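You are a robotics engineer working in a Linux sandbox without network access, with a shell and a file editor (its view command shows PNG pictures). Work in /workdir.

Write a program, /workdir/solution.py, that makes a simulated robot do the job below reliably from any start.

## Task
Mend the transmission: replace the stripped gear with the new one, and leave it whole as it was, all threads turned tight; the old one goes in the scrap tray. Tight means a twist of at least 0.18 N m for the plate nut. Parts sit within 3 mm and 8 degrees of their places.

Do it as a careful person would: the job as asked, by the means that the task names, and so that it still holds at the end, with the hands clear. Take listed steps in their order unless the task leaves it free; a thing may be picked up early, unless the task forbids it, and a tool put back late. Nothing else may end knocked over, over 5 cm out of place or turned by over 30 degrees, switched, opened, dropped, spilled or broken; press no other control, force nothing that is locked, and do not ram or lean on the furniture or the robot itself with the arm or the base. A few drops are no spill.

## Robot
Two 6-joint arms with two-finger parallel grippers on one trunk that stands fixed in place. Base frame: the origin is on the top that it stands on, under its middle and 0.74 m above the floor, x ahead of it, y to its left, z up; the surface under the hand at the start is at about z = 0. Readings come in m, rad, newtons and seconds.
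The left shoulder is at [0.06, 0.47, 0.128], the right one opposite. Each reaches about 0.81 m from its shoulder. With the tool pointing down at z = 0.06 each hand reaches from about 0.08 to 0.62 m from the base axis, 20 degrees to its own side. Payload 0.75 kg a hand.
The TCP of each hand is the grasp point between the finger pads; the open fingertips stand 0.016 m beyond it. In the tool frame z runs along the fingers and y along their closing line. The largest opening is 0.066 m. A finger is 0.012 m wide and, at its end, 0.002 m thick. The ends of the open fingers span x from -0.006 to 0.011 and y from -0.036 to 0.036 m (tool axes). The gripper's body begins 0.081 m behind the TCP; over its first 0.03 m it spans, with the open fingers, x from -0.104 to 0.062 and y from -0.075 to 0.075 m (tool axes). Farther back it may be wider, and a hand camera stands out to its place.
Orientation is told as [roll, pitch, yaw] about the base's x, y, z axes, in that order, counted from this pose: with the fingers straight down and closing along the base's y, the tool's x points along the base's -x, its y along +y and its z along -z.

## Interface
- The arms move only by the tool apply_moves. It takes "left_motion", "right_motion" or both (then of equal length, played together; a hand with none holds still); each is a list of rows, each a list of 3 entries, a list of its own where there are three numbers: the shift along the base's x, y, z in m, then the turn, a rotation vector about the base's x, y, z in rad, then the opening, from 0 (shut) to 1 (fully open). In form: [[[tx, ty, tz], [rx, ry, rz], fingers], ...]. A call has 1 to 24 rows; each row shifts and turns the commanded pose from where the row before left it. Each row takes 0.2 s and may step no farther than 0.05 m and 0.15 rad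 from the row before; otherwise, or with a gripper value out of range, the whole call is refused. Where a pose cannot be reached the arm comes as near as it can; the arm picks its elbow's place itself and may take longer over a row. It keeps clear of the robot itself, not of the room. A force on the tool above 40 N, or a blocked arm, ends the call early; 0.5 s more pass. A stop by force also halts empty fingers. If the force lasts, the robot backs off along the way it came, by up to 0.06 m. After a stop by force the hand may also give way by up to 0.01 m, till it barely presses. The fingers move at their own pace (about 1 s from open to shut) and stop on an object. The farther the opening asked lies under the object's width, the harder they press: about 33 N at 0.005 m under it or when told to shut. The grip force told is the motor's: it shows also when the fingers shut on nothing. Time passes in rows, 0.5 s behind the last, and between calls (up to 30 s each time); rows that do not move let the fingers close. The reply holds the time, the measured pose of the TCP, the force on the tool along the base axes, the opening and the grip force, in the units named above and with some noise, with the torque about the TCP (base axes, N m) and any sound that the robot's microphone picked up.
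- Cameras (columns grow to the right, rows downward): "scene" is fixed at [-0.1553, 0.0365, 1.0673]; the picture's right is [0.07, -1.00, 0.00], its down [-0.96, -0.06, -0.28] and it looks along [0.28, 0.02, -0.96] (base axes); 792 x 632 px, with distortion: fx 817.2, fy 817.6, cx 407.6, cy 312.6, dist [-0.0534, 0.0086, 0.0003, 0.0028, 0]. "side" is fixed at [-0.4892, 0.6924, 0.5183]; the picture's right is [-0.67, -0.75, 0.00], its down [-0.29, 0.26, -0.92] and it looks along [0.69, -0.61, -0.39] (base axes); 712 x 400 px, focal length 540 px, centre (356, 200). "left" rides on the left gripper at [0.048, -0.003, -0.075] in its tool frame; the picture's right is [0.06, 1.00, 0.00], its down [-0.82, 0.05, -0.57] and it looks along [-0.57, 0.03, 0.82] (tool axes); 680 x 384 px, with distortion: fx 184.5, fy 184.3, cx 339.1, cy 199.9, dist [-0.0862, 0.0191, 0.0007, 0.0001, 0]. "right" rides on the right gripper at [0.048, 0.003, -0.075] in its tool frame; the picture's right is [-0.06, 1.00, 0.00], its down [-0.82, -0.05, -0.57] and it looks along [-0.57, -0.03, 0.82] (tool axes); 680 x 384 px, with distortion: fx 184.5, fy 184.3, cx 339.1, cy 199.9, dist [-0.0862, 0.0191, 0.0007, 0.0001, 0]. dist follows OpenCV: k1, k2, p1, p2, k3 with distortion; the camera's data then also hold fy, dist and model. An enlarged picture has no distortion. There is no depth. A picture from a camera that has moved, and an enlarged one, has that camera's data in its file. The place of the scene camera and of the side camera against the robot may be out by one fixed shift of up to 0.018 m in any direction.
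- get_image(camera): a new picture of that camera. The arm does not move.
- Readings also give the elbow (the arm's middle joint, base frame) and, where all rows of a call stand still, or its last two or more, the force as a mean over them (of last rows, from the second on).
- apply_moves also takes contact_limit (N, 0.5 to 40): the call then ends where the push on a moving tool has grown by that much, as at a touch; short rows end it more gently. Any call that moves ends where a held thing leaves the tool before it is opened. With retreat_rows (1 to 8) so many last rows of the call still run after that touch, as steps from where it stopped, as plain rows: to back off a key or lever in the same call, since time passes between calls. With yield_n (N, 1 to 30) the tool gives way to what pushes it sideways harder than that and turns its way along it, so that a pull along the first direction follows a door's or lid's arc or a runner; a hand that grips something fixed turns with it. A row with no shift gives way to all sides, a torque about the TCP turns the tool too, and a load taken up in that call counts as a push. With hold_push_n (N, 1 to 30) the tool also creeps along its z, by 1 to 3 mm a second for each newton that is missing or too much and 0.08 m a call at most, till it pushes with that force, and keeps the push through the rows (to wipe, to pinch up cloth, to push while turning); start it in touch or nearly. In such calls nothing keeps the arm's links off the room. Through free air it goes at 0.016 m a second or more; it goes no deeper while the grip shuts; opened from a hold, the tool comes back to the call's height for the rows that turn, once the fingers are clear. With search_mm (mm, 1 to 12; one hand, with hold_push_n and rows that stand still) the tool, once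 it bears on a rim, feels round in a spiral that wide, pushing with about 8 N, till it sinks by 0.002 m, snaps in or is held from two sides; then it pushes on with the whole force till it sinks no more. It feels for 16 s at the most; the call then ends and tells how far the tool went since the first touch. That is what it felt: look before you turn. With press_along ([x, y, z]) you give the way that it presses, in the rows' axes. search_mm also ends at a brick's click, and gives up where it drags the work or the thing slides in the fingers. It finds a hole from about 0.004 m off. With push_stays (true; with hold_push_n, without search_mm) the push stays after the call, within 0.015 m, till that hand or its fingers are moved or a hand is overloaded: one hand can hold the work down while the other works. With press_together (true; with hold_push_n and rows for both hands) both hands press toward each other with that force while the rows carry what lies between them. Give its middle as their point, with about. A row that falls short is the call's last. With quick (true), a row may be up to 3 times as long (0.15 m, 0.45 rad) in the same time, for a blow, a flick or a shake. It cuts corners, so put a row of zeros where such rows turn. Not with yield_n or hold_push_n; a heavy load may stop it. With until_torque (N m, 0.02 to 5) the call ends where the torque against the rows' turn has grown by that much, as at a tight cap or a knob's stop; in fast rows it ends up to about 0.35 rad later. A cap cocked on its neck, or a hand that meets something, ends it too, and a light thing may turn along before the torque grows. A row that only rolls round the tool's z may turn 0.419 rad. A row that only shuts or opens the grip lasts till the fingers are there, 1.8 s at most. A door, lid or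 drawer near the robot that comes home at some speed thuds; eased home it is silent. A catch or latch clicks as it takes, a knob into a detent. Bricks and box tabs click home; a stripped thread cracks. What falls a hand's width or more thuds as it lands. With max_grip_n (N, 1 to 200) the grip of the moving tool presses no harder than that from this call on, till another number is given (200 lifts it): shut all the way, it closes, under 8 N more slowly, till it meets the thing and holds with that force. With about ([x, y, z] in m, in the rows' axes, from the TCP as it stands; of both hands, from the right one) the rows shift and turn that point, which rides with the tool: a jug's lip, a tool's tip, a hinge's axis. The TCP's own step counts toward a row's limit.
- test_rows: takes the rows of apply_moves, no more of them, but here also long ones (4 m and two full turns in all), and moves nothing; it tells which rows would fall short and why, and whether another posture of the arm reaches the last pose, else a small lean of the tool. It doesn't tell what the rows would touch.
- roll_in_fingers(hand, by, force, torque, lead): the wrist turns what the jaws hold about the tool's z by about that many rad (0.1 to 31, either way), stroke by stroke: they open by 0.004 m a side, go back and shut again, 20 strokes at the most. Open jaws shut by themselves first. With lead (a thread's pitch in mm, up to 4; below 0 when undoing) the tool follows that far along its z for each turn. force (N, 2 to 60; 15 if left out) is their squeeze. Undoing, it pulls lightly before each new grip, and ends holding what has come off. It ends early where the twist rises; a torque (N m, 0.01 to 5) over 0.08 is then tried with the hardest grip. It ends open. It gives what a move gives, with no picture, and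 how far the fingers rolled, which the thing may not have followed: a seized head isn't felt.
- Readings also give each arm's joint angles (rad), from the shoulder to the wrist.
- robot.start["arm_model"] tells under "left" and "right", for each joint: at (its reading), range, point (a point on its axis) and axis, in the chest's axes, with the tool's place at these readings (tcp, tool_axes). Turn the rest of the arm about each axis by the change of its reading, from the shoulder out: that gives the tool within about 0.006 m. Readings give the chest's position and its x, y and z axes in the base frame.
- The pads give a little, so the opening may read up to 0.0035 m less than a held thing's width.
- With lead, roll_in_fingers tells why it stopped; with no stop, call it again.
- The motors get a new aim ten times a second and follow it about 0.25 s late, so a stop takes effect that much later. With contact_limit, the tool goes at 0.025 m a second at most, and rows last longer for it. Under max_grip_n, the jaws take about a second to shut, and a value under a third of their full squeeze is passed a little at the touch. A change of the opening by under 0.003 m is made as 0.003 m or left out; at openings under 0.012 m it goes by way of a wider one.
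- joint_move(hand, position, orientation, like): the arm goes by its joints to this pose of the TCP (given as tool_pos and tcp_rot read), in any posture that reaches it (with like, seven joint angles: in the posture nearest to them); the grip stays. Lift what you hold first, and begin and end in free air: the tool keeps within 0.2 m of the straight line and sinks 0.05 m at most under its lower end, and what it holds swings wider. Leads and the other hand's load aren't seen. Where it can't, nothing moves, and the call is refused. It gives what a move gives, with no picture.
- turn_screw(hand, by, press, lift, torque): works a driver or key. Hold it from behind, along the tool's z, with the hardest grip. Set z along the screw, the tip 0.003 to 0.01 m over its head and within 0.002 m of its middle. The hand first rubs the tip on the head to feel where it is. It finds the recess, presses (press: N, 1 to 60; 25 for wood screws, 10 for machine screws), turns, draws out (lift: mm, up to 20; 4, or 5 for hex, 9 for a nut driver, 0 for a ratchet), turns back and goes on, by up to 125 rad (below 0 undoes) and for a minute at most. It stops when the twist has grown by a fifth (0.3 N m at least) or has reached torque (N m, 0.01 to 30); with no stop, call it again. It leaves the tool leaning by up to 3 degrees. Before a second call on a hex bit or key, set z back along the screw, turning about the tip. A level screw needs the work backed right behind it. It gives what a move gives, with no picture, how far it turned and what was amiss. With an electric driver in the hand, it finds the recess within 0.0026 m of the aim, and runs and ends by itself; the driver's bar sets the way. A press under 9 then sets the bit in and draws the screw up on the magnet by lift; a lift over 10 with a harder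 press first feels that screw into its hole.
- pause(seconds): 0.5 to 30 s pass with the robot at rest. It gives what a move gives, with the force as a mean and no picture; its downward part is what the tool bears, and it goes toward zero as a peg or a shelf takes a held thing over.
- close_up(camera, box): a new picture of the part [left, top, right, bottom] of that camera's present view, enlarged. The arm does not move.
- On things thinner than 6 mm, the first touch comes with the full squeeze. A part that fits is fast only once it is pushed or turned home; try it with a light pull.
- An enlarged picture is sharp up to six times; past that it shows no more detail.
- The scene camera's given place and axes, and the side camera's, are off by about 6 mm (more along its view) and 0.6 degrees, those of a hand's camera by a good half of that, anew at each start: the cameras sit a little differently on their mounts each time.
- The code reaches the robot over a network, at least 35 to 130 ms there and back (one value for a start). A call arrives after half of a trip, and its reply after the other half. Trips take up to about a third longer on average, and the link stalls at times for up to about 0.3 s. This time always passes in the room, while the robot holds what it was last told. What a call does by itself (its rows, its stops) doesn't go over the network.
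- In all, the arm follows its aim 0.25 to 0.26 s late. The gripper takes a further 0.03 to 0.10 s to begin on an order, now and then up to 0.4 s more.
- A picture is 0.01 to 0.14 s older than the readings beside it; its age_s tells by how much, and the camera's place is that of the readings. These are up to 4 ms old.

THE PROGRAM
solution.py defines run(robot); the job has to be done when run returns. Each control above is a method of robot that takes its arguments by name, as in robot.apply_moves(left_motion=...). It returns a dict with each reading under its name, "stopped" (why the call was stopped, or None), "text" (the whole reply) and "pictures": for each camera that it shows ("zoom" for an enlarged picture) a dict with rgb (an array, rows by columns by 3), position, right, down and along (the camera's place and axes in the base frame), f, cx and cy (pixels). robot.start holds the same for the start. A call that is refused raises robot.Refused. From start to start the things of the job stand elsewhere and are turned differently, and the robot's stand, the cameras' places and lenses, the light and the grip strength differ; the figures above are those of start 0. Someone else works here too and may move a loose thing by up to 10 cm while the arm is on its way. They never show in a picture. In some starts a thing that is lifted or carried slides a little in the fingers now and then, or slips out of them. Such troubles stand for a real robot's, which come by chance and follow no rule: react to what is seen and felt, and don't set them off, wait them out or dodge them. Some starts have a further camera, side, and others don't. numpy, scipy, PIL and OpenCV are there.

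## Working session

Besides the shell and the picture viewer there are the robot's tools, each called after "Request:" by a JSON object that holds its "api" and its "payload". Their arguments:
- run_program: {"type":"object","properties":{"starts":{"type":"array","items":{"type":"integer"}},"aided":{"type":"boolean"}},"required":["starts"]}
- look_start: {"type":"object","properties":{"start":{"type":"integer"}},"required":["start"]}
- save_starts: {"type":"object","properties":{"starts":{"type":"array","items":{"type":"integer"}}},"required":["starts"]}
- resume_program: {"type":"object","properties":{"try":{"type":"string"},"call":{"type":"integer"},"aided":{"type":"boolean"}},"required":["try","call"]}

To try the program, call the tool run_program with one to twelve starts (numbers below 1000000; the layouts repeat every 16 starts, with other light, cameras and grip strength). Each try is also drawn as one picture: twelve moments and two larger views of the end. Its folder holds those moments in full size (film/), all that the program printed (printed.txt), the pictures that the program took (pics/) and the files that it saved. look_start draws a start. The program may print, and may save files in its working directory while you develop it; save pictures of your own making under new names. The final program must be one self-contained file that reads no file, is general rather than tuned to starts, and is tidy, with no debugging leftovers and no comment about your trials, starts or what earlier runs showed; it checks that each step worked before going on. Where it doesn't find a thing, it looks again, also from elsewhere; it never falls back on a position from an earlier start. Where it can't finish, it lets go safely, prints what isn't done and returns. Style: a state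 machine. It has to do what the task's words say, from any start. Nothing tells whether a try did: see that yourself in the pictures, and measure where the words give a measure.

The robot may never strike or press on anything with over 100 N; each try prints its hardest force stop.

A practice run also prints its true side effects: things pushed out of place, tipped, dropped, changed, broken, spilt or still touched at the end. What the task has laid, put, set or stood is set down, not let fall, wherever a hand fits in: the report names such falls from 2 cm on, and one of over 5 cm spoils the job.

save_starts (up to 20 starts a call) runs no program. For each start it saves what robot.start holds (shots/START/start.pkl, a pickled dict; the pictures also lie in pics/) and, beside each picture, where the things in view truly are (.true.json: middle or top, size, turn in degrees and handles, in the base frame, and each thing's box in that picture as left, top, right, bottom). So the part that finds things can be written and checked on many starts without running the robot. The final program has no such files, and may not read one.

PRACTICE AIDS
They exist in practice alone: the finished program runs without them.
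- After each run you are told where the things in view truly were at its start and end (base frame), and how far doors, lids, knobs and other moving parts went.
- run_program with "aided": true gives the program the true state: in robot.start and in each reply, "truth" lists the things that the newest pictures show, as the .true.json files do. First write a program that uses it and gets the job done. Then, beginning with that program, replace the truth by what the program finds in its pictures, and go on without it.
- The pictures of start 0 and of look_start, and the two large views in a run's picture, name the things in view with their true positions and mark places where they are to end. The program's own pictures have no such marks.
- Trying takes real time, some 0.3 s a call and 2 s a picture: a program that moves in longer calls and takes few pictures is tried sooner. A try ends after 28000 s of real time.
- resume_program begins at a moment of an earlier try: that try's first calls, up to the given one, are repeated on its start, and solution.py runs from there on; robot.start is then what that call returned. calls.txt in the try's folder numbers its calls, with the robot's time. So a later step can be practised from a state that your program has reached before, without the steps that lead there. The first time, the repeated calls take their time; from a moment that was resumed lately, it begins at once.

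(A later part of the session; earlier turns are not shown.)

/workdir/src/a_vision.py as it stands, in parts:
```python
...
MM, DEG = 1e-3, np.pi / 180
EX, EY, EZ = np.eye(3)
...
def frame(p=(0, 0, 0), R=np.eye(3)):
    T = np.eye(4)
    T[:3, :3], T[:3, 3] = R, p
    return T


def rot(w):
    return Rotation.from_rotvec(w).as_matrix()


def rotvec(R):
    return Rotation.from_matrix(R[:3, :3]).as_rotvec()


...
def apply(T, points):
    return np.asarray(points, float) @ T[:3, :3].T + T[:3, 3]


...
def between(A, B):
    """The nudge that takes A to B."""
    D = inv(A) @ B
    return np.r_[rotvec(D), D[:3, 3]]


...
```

View /workdir/pics/s1.png

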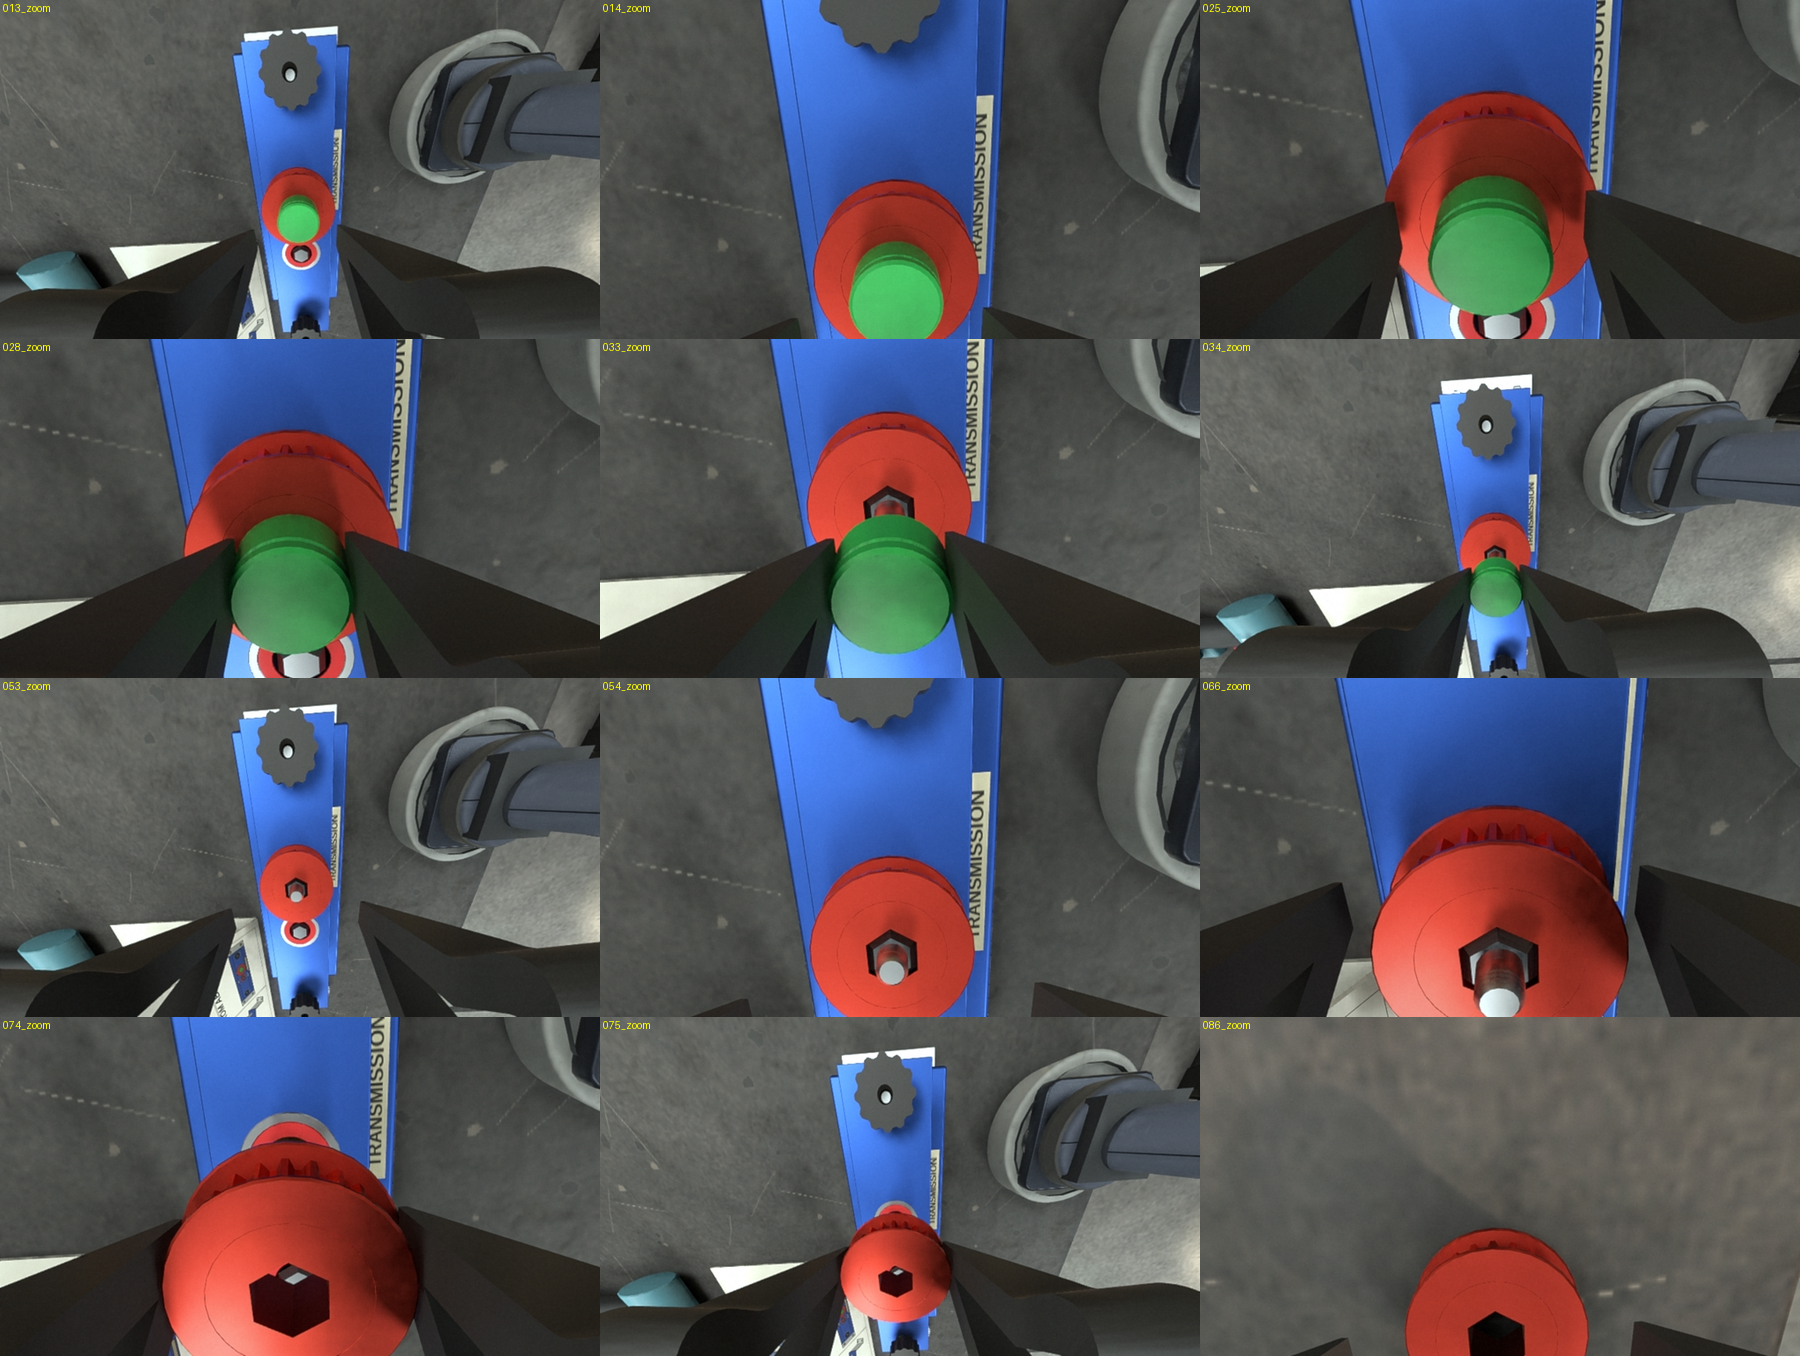

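View /workdir/pics/s2.png

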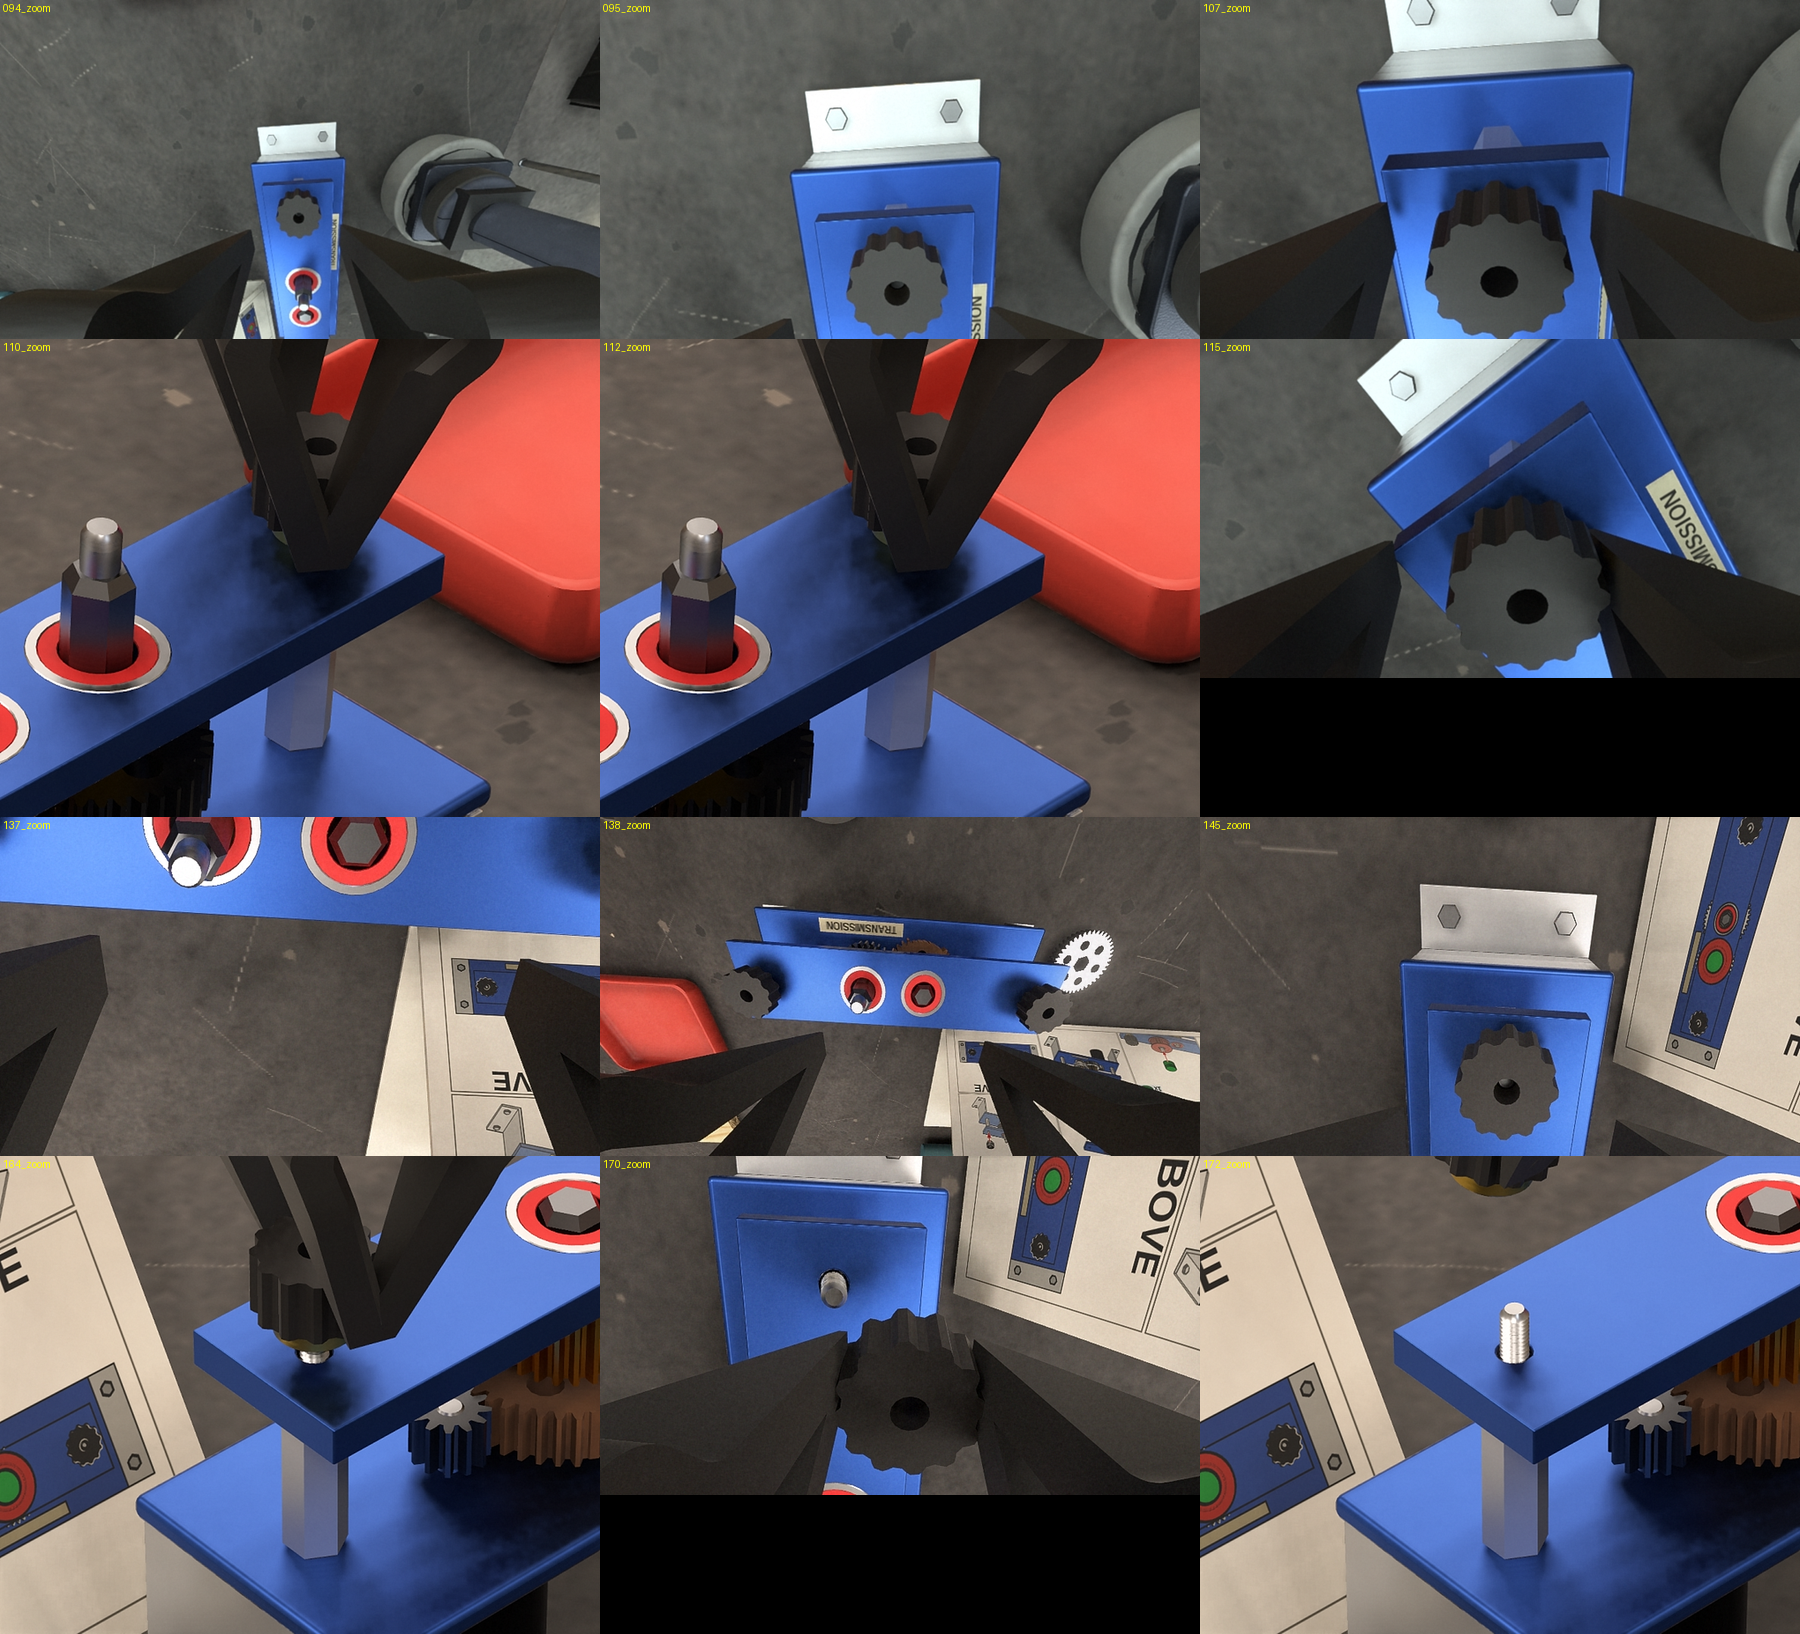

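```bash
cd /workdir; cat src/kin0.py; python3 - <<'E'
import pickle,numpy as np
np.set_printoptions(suppress=True,precision=4,linewidth=150)
s=pickle.load(open('shots/1/start.pkl','rb'))
print(s.keys());print(s['arm_model'])
s0=pickle.load(open('shots/0/start.pkl','rb'));print(s0['arm_model'])
print(s['text'])
E
sed -n 95,112p runs/005_start1/printed.txt | cut -c1-900; cat shots/1/pics/000_scene.true.json | head -c 3000
```

```text
import sys;sys.path.insert(0,'src')
from vis0 import *
import pickle
IDX=[0,1,3,4,5,6]
def fk(am,q,chest=np.array([0,0,.128])):
    R=np.eye(3);t=np.zeros(3);A=[];P=[]
    for j in IDX:
        a=np.array(am['axis'][j]);a=a/np.linalg.norm(a);p=np.array(am['point'][j])
        A.append(R@a);P.append(R@p+t+chest)
        r=rot(a*(q[j]-am['at'][j]));t=R@(p-r@p)+t;R=R@r
    return np.array(A),np.array(P),R@np.array(am['tcp'])+t+chest,R@np.array(am['tool_axes']).T
if __name__=='__main__':
    np.set_printoptions(precision=2,suppress=True,linewidth=200)
    D=pickle.load(open('pics/poses.pkl','rb'))
    for k,(s,side) in enumerate([(0,'left'),(0,'right'),(9,'left'),(9,'right')]):
        st=pickle.load(open(f'shots/{s}/start.pkl','rb'));am=st['arm_model'][side]
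        d=D[35*k:35*k+35];M=[];y=[];Js=[];fe=[]
        for x in d:
            o=x['o'];A,P,tcp,Rt=fk(am,o[side+'_joint angles']);fe.append(tcp-o[side+'_tool_pos'])
            c=np.array(o[side+'_tool_pos'])+Rt@[0,0,.07]
            w=Rot.from_matrix(x['R']@x['R0'].T).as_rotvec();t=x['p']+rot(w)@(c-x['p0'])-c
            J=np.vstack([A.T,np.cross(A,c-P).T]);Js.append(J)
            Mm=np.block([[Rt,np.zeros((3,3))],[np.cross(Rt.T,c-x['p0']).T,Rt]])
            M.append(np.hstack([J,Mm]));y.append(np.r_[w,t])
        print(s,side,'fk err',np.abs(fe).max(0)*1e3)
        W=np.array([1/.002]*3+[1/.0004]*3);A=np.vstack([m*W[:,None] for m in M]);b=np.concatenate([a*W for a in y])
        pr=np.diag([1/.05]*6+[1/.004]*3+[1/.002]*3)
        x=np.linalg.lstsq(np.vstack([A,pr]),np.r_[b,np.zeros(12)],rcond=None)[0]
        print('dq deg',np.degrees(x[:6]),'mount',np.degrees(x[6:9]),x[9:]*1e3)
        res=np.array([a-m@x for a,m in zip(y,M)]);print('rms',np.degrees(res[:,:3].std(0)),res[:,3:].std(0)*1e3)
        if k in (1,2):
            for r,J,xx in zip(res,Js,d): print(np.degrees(r[:3]),r[3:]*1e3,"|",xx["p"].round(3)*1e3,round(xx["med"],2),xx["n"])
        print('dq rms',np.degrees(np.std([np.linalg.solve(J,r) for r,J in zip(res,Js)],0)))
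dict_keys(['stopped', 'text', 'time_s', 'left_tool_pos', 'left_tcp_rot', 'left_contact_force', 'left_moment', 'left_width', 'left_finger_force', 'left_joint angles', 'left_elbow', 'right_tool_pos', 'right_tcp_rot', 'right_contact_force', 'right_moment', 'right_width', 'right_finger_force', 'right_joint angles', 'right_elbow', 'chest position', 'chest axes', 'pictures', 'arm_model'])
{'left': {'at': [1.04964, 0.26285, 0.0, 0.97721, 0.0007, 1.91724, 1.04406], 'range': [[-3.05433, 3.05433], [-1.81514, 1.22173], [0.0, 0.0], [0.03491, 3.10669], [-3.05433, 3.05433], [-1.8326, 2.19911], [-3.05433, 3.05433]], 'point': [[0.06, 0.47, -0.048], [0.06, 0.47, 0.0], [0.06, 0.47, 0.0], [0.1275, 0.3525, 0.2743], [0.2216, 0.1885, 0.3392], [0.2687, 0.1065, 0.3717], [0.2679, 0.1079, 0.267]], 'axis': [[0.0, 0.0, -1.0], [0.8672, 0.498, 0.0], [0.0, 0.0, 0.0], [0.8672, 0.498, 0.0], [-0.471, 0.8202, -0.3248], [0.8673, 0.4978, -0.0007], [0.0084, -0.0133, 0.9999]], 'slides': [False, False, False, False, False, False, False], 'tcp': [0.2671, 0.1091, 0.172], 'tool_axes': [[-1.0, 0.0049, 0.0077], [0.005, 0.9999, 0.0133], [-0.0076, 0.0133, -0.9999]]}, 'right': {'at': [1.04964, 0.26162, 0.0, 0.97686, 0.0, 1.91655, 1.04441], 'range': [[-3.05433, 3.05433], [-1.81514, 1.22173], [0.0, 0.0], [0.03491, 3.10669], [-3.05433, 3.05433], [-1.8326, 2.19911], [-3.05433, 3.05433]], 'point': [[0.06, -0.47, -0.048], [0.06, -0.47, 0.0], [0.06, -0.47, 0.0], [0.1273, -0.3528, 0.2744], [0.2214, -0.1888, 0.3396], [0.2685, -0.1069, 0.3722], [0.2678, -0.1081, 0.2675]], 'axis': [[0.0, 0.0, 1.0], [-0.8672, 0.4979, 0.0], [0.0, 0.0, 0.0], [-0.8672, 0.4979, 0.0], [0.4707, 0.8198, 0.3261], [-0.8672, 0.4979, 0.0], [-0.0068, -0.0118, -0.9999]], 'slides': [False, False, False, False, False, False, False], 'tcp': [0.2672, -0.1092, 0.1725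], 'tool_axes': [[-1.0, -0.0045, 0.0061], [-0.0045, 0.9999, -0.0118], [-0.006, -0.0118, -0.9999]]}}
{'left': {'at': [1.05156, 0.29653, 0.0, 0.92607, 0.0, 1.9347, 1.04598], 'range': [[-3.05433, 3.05433], [-1.81514, 1.22173], [0.0, 0.0], [0.03491, 3.10669], [-3.05433, 3.05433], [-1.8326, 2.19911], [-3.05433, 3.05433]], 'point': [[0.06, 0.47, -0.048], [0.06, 0.47, 0.0], [0.06, 0.47, 0.0], [0.1318, 0.3444, 0.2695], [0.225, 0.1812, 0.3378], [0.2717, 0.0996, 0.3719], [0.2709, 0.101, 0.2671]], 'axis': [[0.0, 0.0, -1.0], [0.8682, 0.4961, 0.0], [0.0, 0.0, 0.0], [0.8682, 0.4961, 0.0], [-0.4664, 0.8162, -0.3411], [0.8682, 0.4962, 0.0], [0.0078, -0.0137, 0.9999]], 'slides': [False, False, False, False, False, False, False], 'tcp': [0.2702, 0.1023, 0.1721], 'tool_axes': [[-1.0, 0.0048, 0.007], [0.0049, 0.9999, 0.0136], [-0.007, 0.0137, -0.9999]]}, 'right': {'at': [1.05802, 0.37001, 0.0, 0.81315, 0.00035, 1.97432, 1.05208], 'range': [[-3.05433, 3.05433], [-1.81514, 1.22173], [0.0, 0.0], [0.03491, 3.10669], [-3.05433, 3.05433], [-1.8326, 2.19911], [-3.05433, 3.05433]], 'point': [[0.06, -0.47, -0.048], [0.06, -0.47, 0.0], [0.06, -0.47, 0.0], [0.1405, -0.3271, 0.2582], [0.2313, -0.1657, 0.3338], [0.2768, -0.0851, 0.3716], [0.2759, -0.0865, 0.2668]], 'axis': [[0.0, 0.0, 1.0], [-0.8713, 0.4907, 0.0], [0.0, 0.0, 0.0], [-0.8713, 0.4907, 0.0], [0.4543, 0.8067, 0.3779], [-0.8714, 0.4906, 0.0003], [-0.008, -0.0137, -0.9999]], 'slides': [False, False, False, False, False, False, False], 'tcp': [0.2752, -0.0878, 0.1719], 'tool_axes': [[-1.0, -0.005, 0.0073], [-0.0051, 0.9999, -0.0137], [-0.0072, -0.0137, -0.9999]]}}
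time_s: 0.0
left_tool_pos: [0.267, 0.1092, 0.3]
left_tcp_rot: [0.014, 0.007, -0.005]
left_contact_force: [-0.2, 0.4, 0.1]
left_moment: [0.02, 0.01, -0.01]
left_width: 0.0659
left_finger_force: 0.0
left_joint angles: [1.049, 0.264, 0.0, 0.977, 0.0, 1.918, 1.044]
left_elbow: [0.127, 0.3531, 0.4019]
right_tool_pos: [0.2671, -0.1092, 0.3004]
right_tcp_rot: [-0.012, 0.005, 0.005]
right_contact_force: [-0.2, 1.5, 0.4]
right_moment: [-0.03, 0.04, -0.03]
right_width: 0.0659
right_finger_force: 0.1
right_joint angles: [1.049, 0.262, 0.0, 0.977, 0.0, 1.916, 1.044]
right_elbow: [0.1273, -0.3529, 0.4021]
chest position: [0.0, -0.0001, 0.1281]
chest axes: [[1.0, 0.0, 0.0], [0.0, 1.0, 0.0], [0.0, 0.0, 1.0]]
128 left step settle t 181.8 true [140.4 147.4 157.2] [ -0.6   0.3 -90.1] lag [-0.9 -3.8 -5.7] F [0.6, -0.8, 2.5] M [0.17, 0.11, -0.03] w 0.039 0.0 None 
129 left step settle t 182.7 true [140.  146.3 155.8] [ -0.3   0.2 -90.2] lag [-0.8 -3.9 -5.3] F [0.3, -0.2, 2.7] M [0.17, 0.1, -0.04] w 0.039 0.0 None 
130 left step go [140. 146. 141.] t 183.9 true [140.1 149.  146.3] [ -0.6   0.5 -90. ] lag [-0.1 -2.9 -5.5] F [0.5, -2.4, 3.3] M [0.14, 0.0, -0.03] w 0.039 0.0 None 
131 left step settle t 184.8 true [141.4 147.2 142.1] [ -0.6   0.6 -89.9] lag [-1.5 -3.5 -5.5] F [0.3, -0.7, 2.8] M [0.15, 0.11, 0.02] w 0.039 0.0 None 
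132 left step settle t 185.8 true [140.7 146.  140.3] [ -0.1   0.2 -90. ] lag [-2.  -3.5 -4.4] F [1.0, -2.5, 2.4] M [0.16, 0.1, -0.05] w 0.039 0.0 None 
133 left step settle t 186.7 true [139.4 146.  140.1] [ -0.1   0.2 -90. ] lag [-1.3 -3.5 -3.8] F [0.7, -0.6, 1.3] M [-0.04, 0.04, 0.02] w 0.039 0.1 None 
134 left step settle t 187.7 true [139.4 146.1 140. ] [ -0.1   0.2 -90. ] lag [-0.8 -3.6 -3. ] F [-0.7, -0.8, 0.2] M [-0.11, 0.05, 0.07] w 0.039 0.0 None 
135 left step settle t 188.6 true [139.4 146.5 139.9] [ -0.    0.3 -89.9] lag [-0.3 -4.1 -2.1] F [-0.7, 2.0, -1.1] M [-0.2, 0.0, 0.02] w 0.039 0.0 None 
137 left roll t 263.3 true [140.  145.6 143.1] [ 0.5 -0.4 86.1] lag [-0.8 -3.2 -5.2] F [-0.6, 2.5, -0.4] M [-0.15, -0.09, 0.03] w 0.0582 0.1 None ['fingers rolled: -15.533', 'strokes: 6']
139 left roll t 351.4 true [139.8 145.2 146.3] [ 0.8 -0.5 74.5] lag [ 0.2  0.4 -3.3] F [-0.5, 2.2, -1.7] M [-0.19, -0.1, -0.03] w 0.0659 0.1 None ['fingers rolled: -15.533', 'strokes: 6']
141 left roll t 425.4 true [139.9 145.  148.6] [ 0.8 -0.4 73.9] lag [-0.1  0.2 -2.2] F [-0.4, 1.7, -1.5] M [-0.23, -0.05, 0.04] w 0.0358 0.1 None ['fingers rolled: -15.708', 'strokes: 6']
145 left step lift t 427.1 true [139.9 145.8 152.2] [ 1.2 -0.6 74. ] lag [ 0.1 -0.7  6.3] F [0.7, -1.3, -3.9] M [-0.23, -0.05, 0.0] w 0.0224 33.4 None 
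146 left step lift t 428.5 true [139.7 146.6 160.9] [ 1.8 -0.8 74. ] lag [ 0.4 -1.5  7.6] F [0.1, 0.2, -4.3] M [-0.21, -0.07, 0.04] w 0.0224 33.3 None 
147 left step go [140. 146. 180.] t 433.2 true [151.5 138.3 176.5] [  7.7  -1.9 -89.5] lag [-1.9  1.7  4.7] F [1.0, -4.5, -0.1] M [-0.05, -0.06, 0.01] w 0.0224 33.1 None 
151 left step go [  0. 170. 180.] t 435.1 true [  2.4 165.4 177.2] [  0.8   0.9 -90.4] lag [-3.4  3.9  1.9] F [-0.8, -5.9, 1.8] M [0.14, -0.06, -0.07] w 0.0224 32.8 None 
152 left step go [  0. 170.  44.] t 436.7 true [ -0.3 168.9  47.3] [  0.3   1.8 -91.6] lag [-1.7  1.4 -3.9] F [0.4, -0.8, 3.0] M [0.15, -0.08, -0.05] w 0.0224 33.4 None 
153 left step go [  0. 170.  34.] t 437.6 true [  0.9 168.7  37.4] [  0.3   1.5 -90.2] lag [-1.4  1.2 -3.5] F [0.1, -1.2, 2.2] M [0.19, 0.03, 0.02] w 0.0224 33.3 None 
154 left step down t 439.3 true [  0.9 168.4  25.7] [  0.2   1.3 -90.1] lag [ -1.7   1.6 -11.8] F [0.1, 0.1, 0.4] M [-0.27, 0.05, 0.02] w 0.0224 32.9 stopped in row 5 (left hand): the force on the tool changed by as much as was asked; the commanded pose now lies on the row's line, as far along as the tool got ["stopped in row 5 (left hand): the force on the tool changed by as much as was asked; the commanded pose now lies on the row's line, as far along as the tool got"]
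{"time_s": 0.0, "things": [{"name": "lower sleeve", "centre": [0.14, 0.036, 0.077], "size": [0.02, 0.02, 0.014], "yaw": -90.0, "tilt": 0, "foot_top_z": [0.07, 0.084]}, {"name": "new gear", "centre": [0.131, 0.242, 0.006], "size": [0.053, 0.052, 0.013], "yaw": -10.0, "tilt": 0, "foot_top_z": [0.0, 0.013], "box": [324, 444, 370, 485]}, {"name": "brass pinion", "centre": [0.14, 0.074, 0.094], "size": [0.03, 0.029, 0.024], "yaw": -90.0, "tilt": 0, "foot_top_z": [0.083, 0.106], "box": [436, 346, 458, 362]}, {"name": "output gear", "centre": [0.14, 0.036, 0.09], "size": [0.045, 0.044, 0.013], "yaw": -90.0, "tilt": 0, "foot_top_z": [0.084, 0.096], "box": [457, 331, 485, 353]}, {"name": "bearing plate", "centre": [0.14, 0.06, 0.112], "size": [0.2, 0.044, 0.009], "yaw": -90.0, "tilt": 0, "foot_top_z": [0.108, 0.117], "box": [380, 295, 519, 375]}, {"name": "output pulley", "centre": [0.14, 0.036, 0.126], "size": [0.042, 0.042, 0.018], "yaw": -90.0, "tilt": 0, "foot_top_z": [0.117, 0.135], "box": [450, 301, 484, 330]}, {"name": "plate nut", "centre": [0.14, 0.146, 0.127], "size": [0.025, 0.025, 0.02], "yaw": -90.0, "tilt": 0, "foot_top_z": [0.117, 0.137], "box": [391, 336, 412, 360]}, {"name": "plate nut", "centre": [0.14, -0.026, 0.127], "size": [0.025, 0.025, 0.02], "yaw": -90.0, "tilt": 0, "foot_top_z": [0.117, 0.137], "box": [490, 285, 510, 307]}, {"name": "shaft keeper", "centre": [0.14, 0.036, 0.144], "size": [0.022, 0.022, 0.015], "yaw": -90.0, "tilt": 0, "foot_top_z": [0.136, 0.151], "box": [459, 294, 476, 313]}, {"name": "stripped gear", "centre": [0.14, 0.074, 0.076], "size": [0.053, 0.052, 0.013], "yaw": -90.0, "tilt": 0, "foot_top_z": [0.07, 0.083], "box": [428, 351, 466, 375]}, {"name": "scrap tray", "top": [0.225, -0.22, 0.004], "size": [0.118, 0.098], "yaw": -90.0},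 {"name": "leaflet", "centre": [0.292, 0.328, 0.133], "size": [0.42, 0.193, 0.265], "yaw": -90.0, "tilt": 0, "foot_top_z": [0.0, 0.265], "box": [-5, 180, 383, 567]}, {"name": "scrap tray", "centre": [0.225, -0.22, 0.013], "size": [0.13, 0.11, 0.025], "yaw": -90.0, "tilt": 0, "foot_top_z": [0.0, 0.025], "box": [489, 257, 591, 323]}, {"name": "pine blank", "centre": [0.4, -0.24, 0.01], "size": [0.09, 0.06, 0.019], "yaw": 91.0, "tilt": 0, "foot_top_z": [0.0, 0.019], "box": [439, 227, 500, 266]}, {"name": "cordless driver", "centre": [0.533, 0.187, 0.028], "size": [0.145, 0.223, 0.056], "yaw": 90.0, "tilt": 0, "foot_top_z": [0.0, 0.056]}, {"name": "driver chuck", "centre": [0.45, 0.281, 0.028], "moves": "turns", "axis": [0.0, 1.0, 0.0], "pivot": [0.45, 0.28, 0.028], "now": 0.0, "shut_open": [0.0, 360.0]}]}
```

```bash
cd /workdir; cat > src/exp3.py <<'E'
import pickle
TOOL_DOWN=np.diag([-1.,1,-1])
def tool(p,yaw=0.): return frame(p,rot(yaw*EZ)@TOOL_DOWN)
J6=[0,1,3,4,5,6]
class A:
    def __init__(s,robot,side):
        s.robot=robot;s.side=side;s.o=robot.start;m=robot.start['arm_model'][side]
        s.at=np.array(m['at'])[J6];s.ax=np.array(m['axis'])[J6];s.ax/=np.linalg.norm(s.ax,axis=1)[:,None];s.pt=np.array(m['point'])[J6]+[0,0,.128]
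        u,_,vt=np.linalg.svd(np.array(m['tool_axes']).T);s.home=frame(np.array(m['tcp'])+[0,0,.128],u@vt)
        s.cmd=s.read();s.qc=s.q();s.log=[]
    def __getitem__(s,k): return s.o[s.side+'_'+k]
    def read(s): return frame(s['tool_pos'],Rotation.from_euler('xyz',s['tcp_rot']).as_matrix()@TOOL_DOWN)
    def fk(s,q):
        G=np.eye(4);S=[]
        for a,p,d in zip(s.ax,s.pt,q-s.at):
            S.append((G[:3,:3]@a,apply(G,p)));r=rot(a*d);G=G@frame(p-r@p,r)
        T=G@s.home;R=T[:3,:3].T
        return T,np.array([np.r_[R@a,R@np.cross(a,T[:3,3]-p)] for a,p in S]).T
    def ik(s,T,q):
        for _ in range(20):
            F,J=s.fk(q);d=np.linalg.solve(J,between(F,T));q=q+d*min(1,.3/max(np.abs(d).max(),1e-9))
            if np.abs(d).max()<1e-7:break
        return q
    def q(s): return s.ik(s.read(),np.array(s['joint angles'])[J6])
    def send(s,Ts,tag,**k):
        rows=[]
        for T in Ts:
            rows.append([list(T[:3,3]-s.cmd[:3,3]),list(rotvec(T[:3,:3]@s.cmd[:3,:3].T)),1.]);s.cmd=T;s.qc=s.ik(T,s.qc)
        s.o=s.robot.apply_moves(**{s.side+'_motion':rows},**k)
        if s.o['stopped'] or 'short' in s.o['text']: print(s.o['text'])
        s.rec(tag)
    def rec(s,tag): s.log.append(dict(tag=tag,qc=s.qc,q=s.q(),qr=np.array(s['joint angles'])[J6],F=s['contact_force'],M=s['moment'],t=s.o['time_s'],T=s.read(),C=s.cmd,J=s.fk(s.qc)[1]))
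    def go(s,T):
        d=T[:3,3]-s.cmd[:3,3];w=rotvec(T[:3,:3]@s.cmd[:3,:3].T);n=int(max(np.linalg.norm(d)/.03,np.linalg.norm(w)/.12))+1;C=s.cmd
        s.send([frame(C[:3,3]+d*i/n,rot(w*i/n)@C[:3,:3]) for i in range(1,n+1)],'go')
    def joints(s,qs,tag): s.send([s.fk(q)[0] for q in qs],tag)
def ident(a):
    q0=a.qc;u=np.array([.1,.12,.2,.3,.3,.3])*DEG*np.array([1,1,-1,1,1,1])
    for k in list(range(1,13))+list(range(11,-13,-1))+list(range(-11,1)): a.joints([q0+k*u],'tri')
    for i in range(2): a.o=a.robot.pause(seconds=4);a.rec('pause')
    for n in (1,2,4,8,16):
        a.joints([q0+12*u*i/n for i in range(1,n+1)],'up%d'%n);a.joints([q0+12*u*(1-i/n) for i in range(1,n+1)],'down%d'%n)
    for sg in (1,-1):
      for n in (6,12):
        a.joints([q0+12*u*sg],'off');a.joints([q0+sg*u*9*(1-i/n)*(-1)**(i+1) for i in range(n+1)],'dither%d'%n)
        a.joints([q0+12*u*sg],'off');a.joints([q0+sg*u*7*(1-i/11)*(-1)**(i+1) for i in range(12) for _ in range(2)],'slowdither')
def run(robot):
    L,R=A(robot,'left'),A(robot,'right')
    R.go(tool([.1,-.25,.25],90*DEG));L.go(tool([.14,.074,.22],-90*DEG));ident(L);L.go(tool([.1,.25,.25],-90*DEG));R.go(tool([.14,.036,.2],90*DEG));ident(R)
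    pickle.dump([L.log,R.log],open('log.pkl','wb'))
E
cat src/a_vision.py src/exp3.py > solution.py
```

```text
(no output)
```

Request:
{"api": "run_program", "payload": {"starts": [1,2]}}

```text
start 1: the program crashed; ended at 71 s after 64 calls; force stops 0; side effects: none; picture: runs/006_start1/film.png
truly, at the start (base frame, m): lower sleeve middle [0.14, 0.036, 0.077], turned -90.0 degrees; new gear middle [0.131, 0.242, 0.006], turned -10.0 degrees; brass pinion middle [0.14, 0.074, 0.094], turned -90.0 degrees; output gear middle [0.14, 0.036, 0.09], turned -90.0 degrees; bearing plate middle [0.14, 0.06, 0.112], turned -90.0 degrees; output pulley middle [0.14, 0.036, 0.126], turned -90.0 degrees; plate nut middle [0.14, 0.146, 0.127], turned -90.0 degrees; plate nut middle [0.14, -0.026, 0.127], turned -90.0 degrees; shaft keeper middle [0.14, 0.036, 0.144], turned -90.0 degrees; stripped gear middle [0.14, 0.074, 0.076], turned -90.0 degrees; scrap tray top [0.225, -0.22, 0.004], turned -90.0 degrees; leaflet middle [0.292, 0.328, 0.133], turned -90.0 degrees; scrap tray middle [0.225, -0.22, 0.013], turned -90.0 degrees; pine blank middle [0.4, -0.24, 0.01], turned 91.0 degrees; cordless driver middle [0.533, 0.187, 0.028], turned 90.0 degrees; driver chuck middle [0.45, 0.281, 0.028], turned to 0.0 degrees (shut 0.0, open 360.0)
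truly, at the end (base frame, m): lower sleeve middle [0.14, 0.036, 0.077], turned -90.0 degrees; new gear middle [0.131, 0.242, 0.006], turned -10.0 degrees; brass pinion middle [0.14, 0.074, 0.094], turned -90.0 degrees; output gear middle [0.14, 0.036, 0.09], turned -90.0 degrees; bearing plate middle [0.14, 0.06, 0.112], turned -90.0 degrees; output pulley middle [0.14, 0.036, 0.126], turned -90.0 degrees; plate nut middle [0.14, 0.146, 0.127], turned -90.0 degrees; plate nut middle [0.14, -0.026, 0.127], turned -90.0 degrees; shaft keeper middle [0.14, 0.036, 0.144], turned -90.0 degrees; stripped gear middle [0.14, 0.074, 0.076], turned -90.0 degrees; scrap tray top [0.225, -0.22, 0.004], turned -90.0 degrees; scrap tray middle [0.225, -0.22, 0.013], turned -90.0 degrees; leaflet middle [0.292, 0.328, 0.133], turned -90.0 degrees; pine blank middle [0.4, -0.24, 0.01], turned 91.0 degrees; pine blank middle [0.4, -0.35, 0.01], turned 83.0 degrees; driver chuck middle [0.45, 0.281, 0.028], turned to 0.0 degrees (shut 0.0, open 360.0)
truly, parts that move: driver chuck turns from 0 (shut) to 360 (open) degrees: 0 at the start, 0 to 0 on the way, 0 at the end
Traceback (most recent call last):
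  File "solution.py", line 336, in run
    R.go(tool([.1,-.25,.25],90*DEG));L.go(tool([.14,.074,.22],-90*DEG));ident(L);L.go(tool([.1,.25,.25],-90*DEG));R.go(tool([.14,.036,.2],90*DEG));ident(R)
                                                                        ~~~~~^^^
  File "solution.py", line 332, in ident
    a.joints([q0+12*u*sg],'off');a.joints([q0+sg*u*9*(1-i/n)*(-1)**(i+1) for i in range(n+1)],'dither%d'%n)
                                 ~~~~~~~~^^^^^^^^^^^^^^^^^^^^^^^^^^^^^^^^^^^^^^^^^^^^^^^^^^^^^^^^^^^^^^^^^^
  File "solution.py", line 323, in joints
    def joints(s,qs,tag): s.send([s.fk(q)[0] for q in qs],tag)
                          ~~~~~~^^^^^^^^^^^^^^^^^^^^^^^^^^^^^^
  File "solution.py", line 316, in send
    s.o=s.robot.apply_moves(**{s.side+'_motion':rows},**k)
        ~~~~~~~~~~~~~~~~~~~^^^^^^^^^^^^^^^^^^^^^^^^^^^^^^^
Refused: row 1 steps farther than a row can; nothing moved

start 2: the program crashed; ended at 71 s after 64 calls; force stops 0; side effects: none; picture: runs/006_start2/film.png
truly, at the start (base frame, m): lower sleeve middle [0.14, 0.036, 0.077], turned -90.0 degrees; new gear middle [0.023, 0.311, 0.006], turned -24.0 degrees; brass pinion middle [0.14, 0.074, 0.094], turned -90.0 degrees; output gear middle [0.14, 0.036, 0.09], turned -90.0 degrees; bearing plate middle [0.14, 0.06, 0.112], turned -90.0 degrees; output pulley middle [0.14, 0.036, 0.126], turned -90.0 degrees; plate nut middle [0.14, 0.146, 0.127], turned -90.0 degrees; plate nut middle [0.14, -0.026, 0.127], turned -90.0 degrees; shaft keeper middle [0.14, 0.036, 0.144], turned -90.0 degrees; stripped gear middle [0.14, 0.074, 0.076], turned -90.0 degrees; scrap tray top [0.225, -0.22, 0.004], turned -90.0 degrees; leaflet middle [0.284, 0.321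, 0.133], turned -91.0 degrees; scrap tray middle [0.225, -0.22, 0.013], turned -90.0 degrees; pine blank middle [0.4, -0.24, 0.01], turned 91.0 degrees; cordless driver middle [0.533, 0.187, 0.028], turned 90.0 degrees; driver chuck middle [0.45, 0.281, 0.028], turned to 0.0 degrees (shut 0.0, open 360.0)
truly, at the end (base frame, m): lower sleeve middle [0.14, 0.036, 0.077], turned -90.0 degrees; new gear middle [0.023, 0.311, 0.006], turned -24.0 degrees; brass pinion middle [0.14, 0.074, 0.094], turned -90.0 degrees; output gear middle [0.14, 0.036, 0.09], turned -90.0 degrees; bearing plate middle [0.14, 0.06, 0.112], turned -90.0 degrees; output pulley middle [0.14, 0.036, 0.126], turned -90.0 degrees; plate nut middle [0.14, 0.146, 0.127], turned -90.0 degrees; plate nut middle [0.14, -0.026, 0.127], turned -90.0 degrees; shaft keeper middle [0.14, 0.036, 0.144], turned -90.0 degrees; stripped gear middle [0.14, 0.074, 0.076], turned -90.0 degrees; scrap tray top [0.225, -0.22, 0.004], turned -90.0 degrees; scrap tray middle [0.225, -0.22, 0.013], turned -90.0 degrees; leaflet middle [0.284, 0.321, 0.133], turned -91.0 degrees; pine blank middle [0.4, -0.24, 0.01], turned 91.0 degrees; pine blank middle [0.4, -0.35, 0.01], turned 83.0 degrees; driver chuck middle [0.45, 0.281, 0.028], turned to 0.0 degrees (shut 0.0, open 360.0)
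truly, parts that move: driver chuck turns from 0 (shut) to 360 (open) degrees: 0 at the start, 0 to 0 on the way, 0 at the end
Traceback (most recent call last):
  File "solution.py", line 336, in run
    R.go(tool([.1,-.25,.25],90*DEG));L.go(tool([.14,.074,.22],-90*DEG));ident(L);L.go(tool([.1,.25,.25],-90*DEG));R.go(tool([.14,.036,.2],90*DEG));ident(R)
                                                                        ~~~~~^^^
  File "solution.py", line 332, in ident
    a.joints([q0+12*u*sg],'off');a.joints([q0+sg*u*9*(1-i/n)*(-1)**(i+1) for i in range(n+1)],'dither%d'%n)
                                 ~~~~~~~~^^^^^^^^^^^^^^^^^^^^^^^^^^^^^^^^^^^^^^^^^^^^^^^^^^^^^^^^^^^^^^^^^^
  File "solution.py", line 323, in joints
    def joints(s,qs,tag): s.send([s.fk(q)[0] for q in qs],tag)
                          ~~~~~~^^^^^^^^^^^^^^^^^^^^^^^^^^^^^^
  File "solution.py", line 316, in send
    s.o=s.robot.apply_moves(**{s.side+'_motion':rows},**k)
        ~~~~~~~~~~~~~~~~~~~^^^^^^^^^^^^^^^^^^^^^^^^^^^^^^^
Refused: row 1 steps farther than a row can; nothing moved
```

```bash
cd /workdir; python3 - <<'E'
s=open('src/exp3.py').read()
s=s.replace("u=np.array([.1,.12,.2,.3,.3,.3])","u=np.array([.1,.12,.2,.25,.25,.25])")
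s=s.replace("a.joints([q0+12*u*sg],'off');a.joints([q0+sg*u*9*","a.joints([q0+6*u*sg,q0+12*u*sg],'off');a.joints([q0+sg*u*6*")
s=s.replace("a.joints([q0+12*u*sg],'off');a.joints([q0+sg*u*7*","a.joints([q0+6*u*sg,q0+12*u*sg],'off');a.joints([q0+sg*u*6*")
s=s.replace("def joints(s,qs,tag): s.send([s.fk(q)[0] for q in qs],tag)","def joints(s,qs,tag): s.send([s.fk(q)[0] for q in qs],tag,**({'quick':True} if 'dither' in tag else {}))")
s=s.replace("""    R.go(tool([.1,-.25,.25],90*DEG));L""","""    try: R.go(tool([.1,-.25,.25],90*DEG));L""").replace("    pickle.dump([L.log","    finally: pickle.dump([L.log")
open('src/exp3.py','w').write(s)
E
cat src/a_vision.py src/exp3.py > solution.py
```

```text
(no output)
```

Request:
{"api": "run_program", "payload": {"starts": [1,2]}}

```text
start 1: the program ran to its end; ended at 218 s after 156 calls; force stops 0; side effects: none; picture: runs/007_start1/film.png
truly, at the start (base frame, m): lower sleeve middle [0.14, 0.036, 0.077], turned -90.0 degrees; new gear middle [0.131, 0.242, 0.006], turned -10.0 degrees; brass pinion middle [0.14, 0.074, 0.094], turned -90.0 degrees; output gear middle [0.14, 0.036, 0.09], turned -90.0 degrees; bearing plate middle [0.14, 0.06, 0.112], turned -90.0 degrees; output pulley middle [0.14, 0.036, 0.126], turned -90.0 degrees; plate nut middle [0.14, 0.146, 0.127], turned -90.0 degrees; plate nut middle [0.14, -0.026, 0.127], turned -90.0 degrees; shaft keeper middle [0.14, 0.036, 0.144], turned -90.0 degrees; stripped gear middle [0.14, 0.074, 0.076], turned -90.0 degrees; scrap tray top [0.225, -0.22, 0.004], turned -90.0 degrees; leaflet middle [0.292, 0.328, 0.133], turned -90.0 degrees; scrap tray middle [0.225, -0.22, 0.013], turned -90.0 degrees; pine blank middle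 [0.4, -0.24, 0.01], turned 91.0 degrees; cordless driver middle [0.533, 0.187, 0.028], turned 90.0 degrees; driver chuck middle [0.45, 0.281, 0.028], turned to 0.0 degrees (shut 0.0, open 360.0)
truly, at the end (base frame, m): lower sleeve middle [0.14, 0.036, 0.077], turned -90.0 degrees; new gear middle [0.131, 0.242, 0.006], turned -10.0 degrees; brass pinion middle [0.14, 0.074, 0.094], turned -90.0 degrees; output gear middle [0.14, 0.036, 0.09], turned -90.0 degrees; bearing plate middle [0.14, 0.06, 0.112], turned -90.0 degrees; output pulley middle [0.14, 0.036, 0.126], turned -90.0 degrees; plate nut middle [0.14, 0.146, 0.127], turned -90.0 degrees; plate nut middle [0.14, -0.026, 0.127], turned -90.0 degrees; shaft keeper middle [0.14, 0.036, 0.144], turned -90.0 degrees; stripped gear middle [0.14, 0.074, 0.076], turned -90.0 degrees; scrap tray top [0.225, -0.22, 0.004], turned -90.0 degrees; leaflet middle [0.292, 0.328, 0.133], turned -90.0 degrees; scrap tray middle [0.225, -0.22, 0.013], turned -90.0 degrees; pine blank middle [0.4, -0.24, 0.01], turned 91.0 degrees; driver chuck middle [0.45, 0.281, 0.028], turned to 0.0 degrees (shut 0.0, open 360.0); cordless driver middle [0.533, 0.187, 0.028], turned 90.0 degrees
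truly, parts that move: driver chuck turns from 0 (shut) to 360 (open) degrees: 0 at the start, 0 to 0 on the way, 0 at the end

start 2: the program ran to its end; ended at 219 s after 156 calls; force stops 0; side effects: none; picture: runs/007_start2/film.png
truly, at the start (base frame, m): lower sleeve middle [0.14, 0.036, 0.077], turned -90.0 degrees; new gear middle [0.023, 0.311, 0.006], turned -24.0 degrees; brass pinion middle [0.14, 0.074, 0.094], turned -90.0 degrees; output gear middle [0.14, 0.036, 0.09], turned -90.0 degrees; bearing plate middle [0.14, 0.06, 0.112], turned -90.0 degrees; output pulley middle [0.14, 0.036, 0.126], turned -90.0 degrees; plate nut middle [0.14, 0.146, 0.127], turned -90.0 degrees; plate nut middle [0.14, -0.026, 0.127], turned -90.0 degrees; shaft keeper middle [0.14, 0.036, 0.144], turned -90.0 degrees; stripped gear middle [0.14, 0.074, 0.076], turned -90.0 degrees; scrap tray top [0.225, -0.22, 0.004], turned -90.0 degrees; leaflet middle [0.284, 0.321, 0.133], turned -91.0 degrees; scrap tray middle [0.225, -0.22, 0.013], turned -90.0 degrees; pine blank middle [0.4, -0.24, 0.01], turned 91.0 degrees; cordless driver middle [0.533, 0.187, 0.028], turned 90.0 degrees; driver chuck middle [0.45, 0.281, 0.028], turned to 0.0 degrees (shut 0.0, open 360.0)
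truly, at the end (base frame, m): lower sleeve middle [0.14, 0.036, 0.077], turned -90.0 degrees; new gear middle [0.023, 0.311, 0.006], turned -24.0 degrees; brass pinion middle [0.14, 0.074, 0.094], turned -90.0 degrees; output gear middle [0.14, 0.036, 0.09], turned -90.0 degrees; bearing plate middle [0.14, 0.06, 0.112], turned -90.0 degrees; output pulley middle [0.14, 0.036, 0.126], turned -90.0 degrees; plate nut middle [0.14, 0.146, 0.127], turned -90.0 degrees; plate nut middle [0.14, -0.026, 0.127], turned -90.0 degrees; shaft keeper middle [0.14, 0.036, 0.144], turned -90.0 degrees; stripped gear middle [0.14, 0.074, 0.076], turned -90.0 degrees; scrap tray top [0.225, -0.22, 0.004], turned -90.0 degrees; leaflet middle [0.284, 0.321, 0.133], turned -91.0 degrees; scrap tray middle [0.225, -0.22, 0.013], turned -90.0 degrees; driver chuck middle [0.45, 0.281, 0.028], turned to 0.0 degrees (shut 0.0, open 360.0); pine blank middle [0.4, -0.24, 0.01], turned 91.0 degrees; cordless driver middle [0.533, 0.187, 0.028], turned 90.0 degrees
truly, parts that move: driver chuck turns from 0 (shut) to 360 (open) degrees: 0 at the start, 0 to 0 on the way, 0 at the end
```

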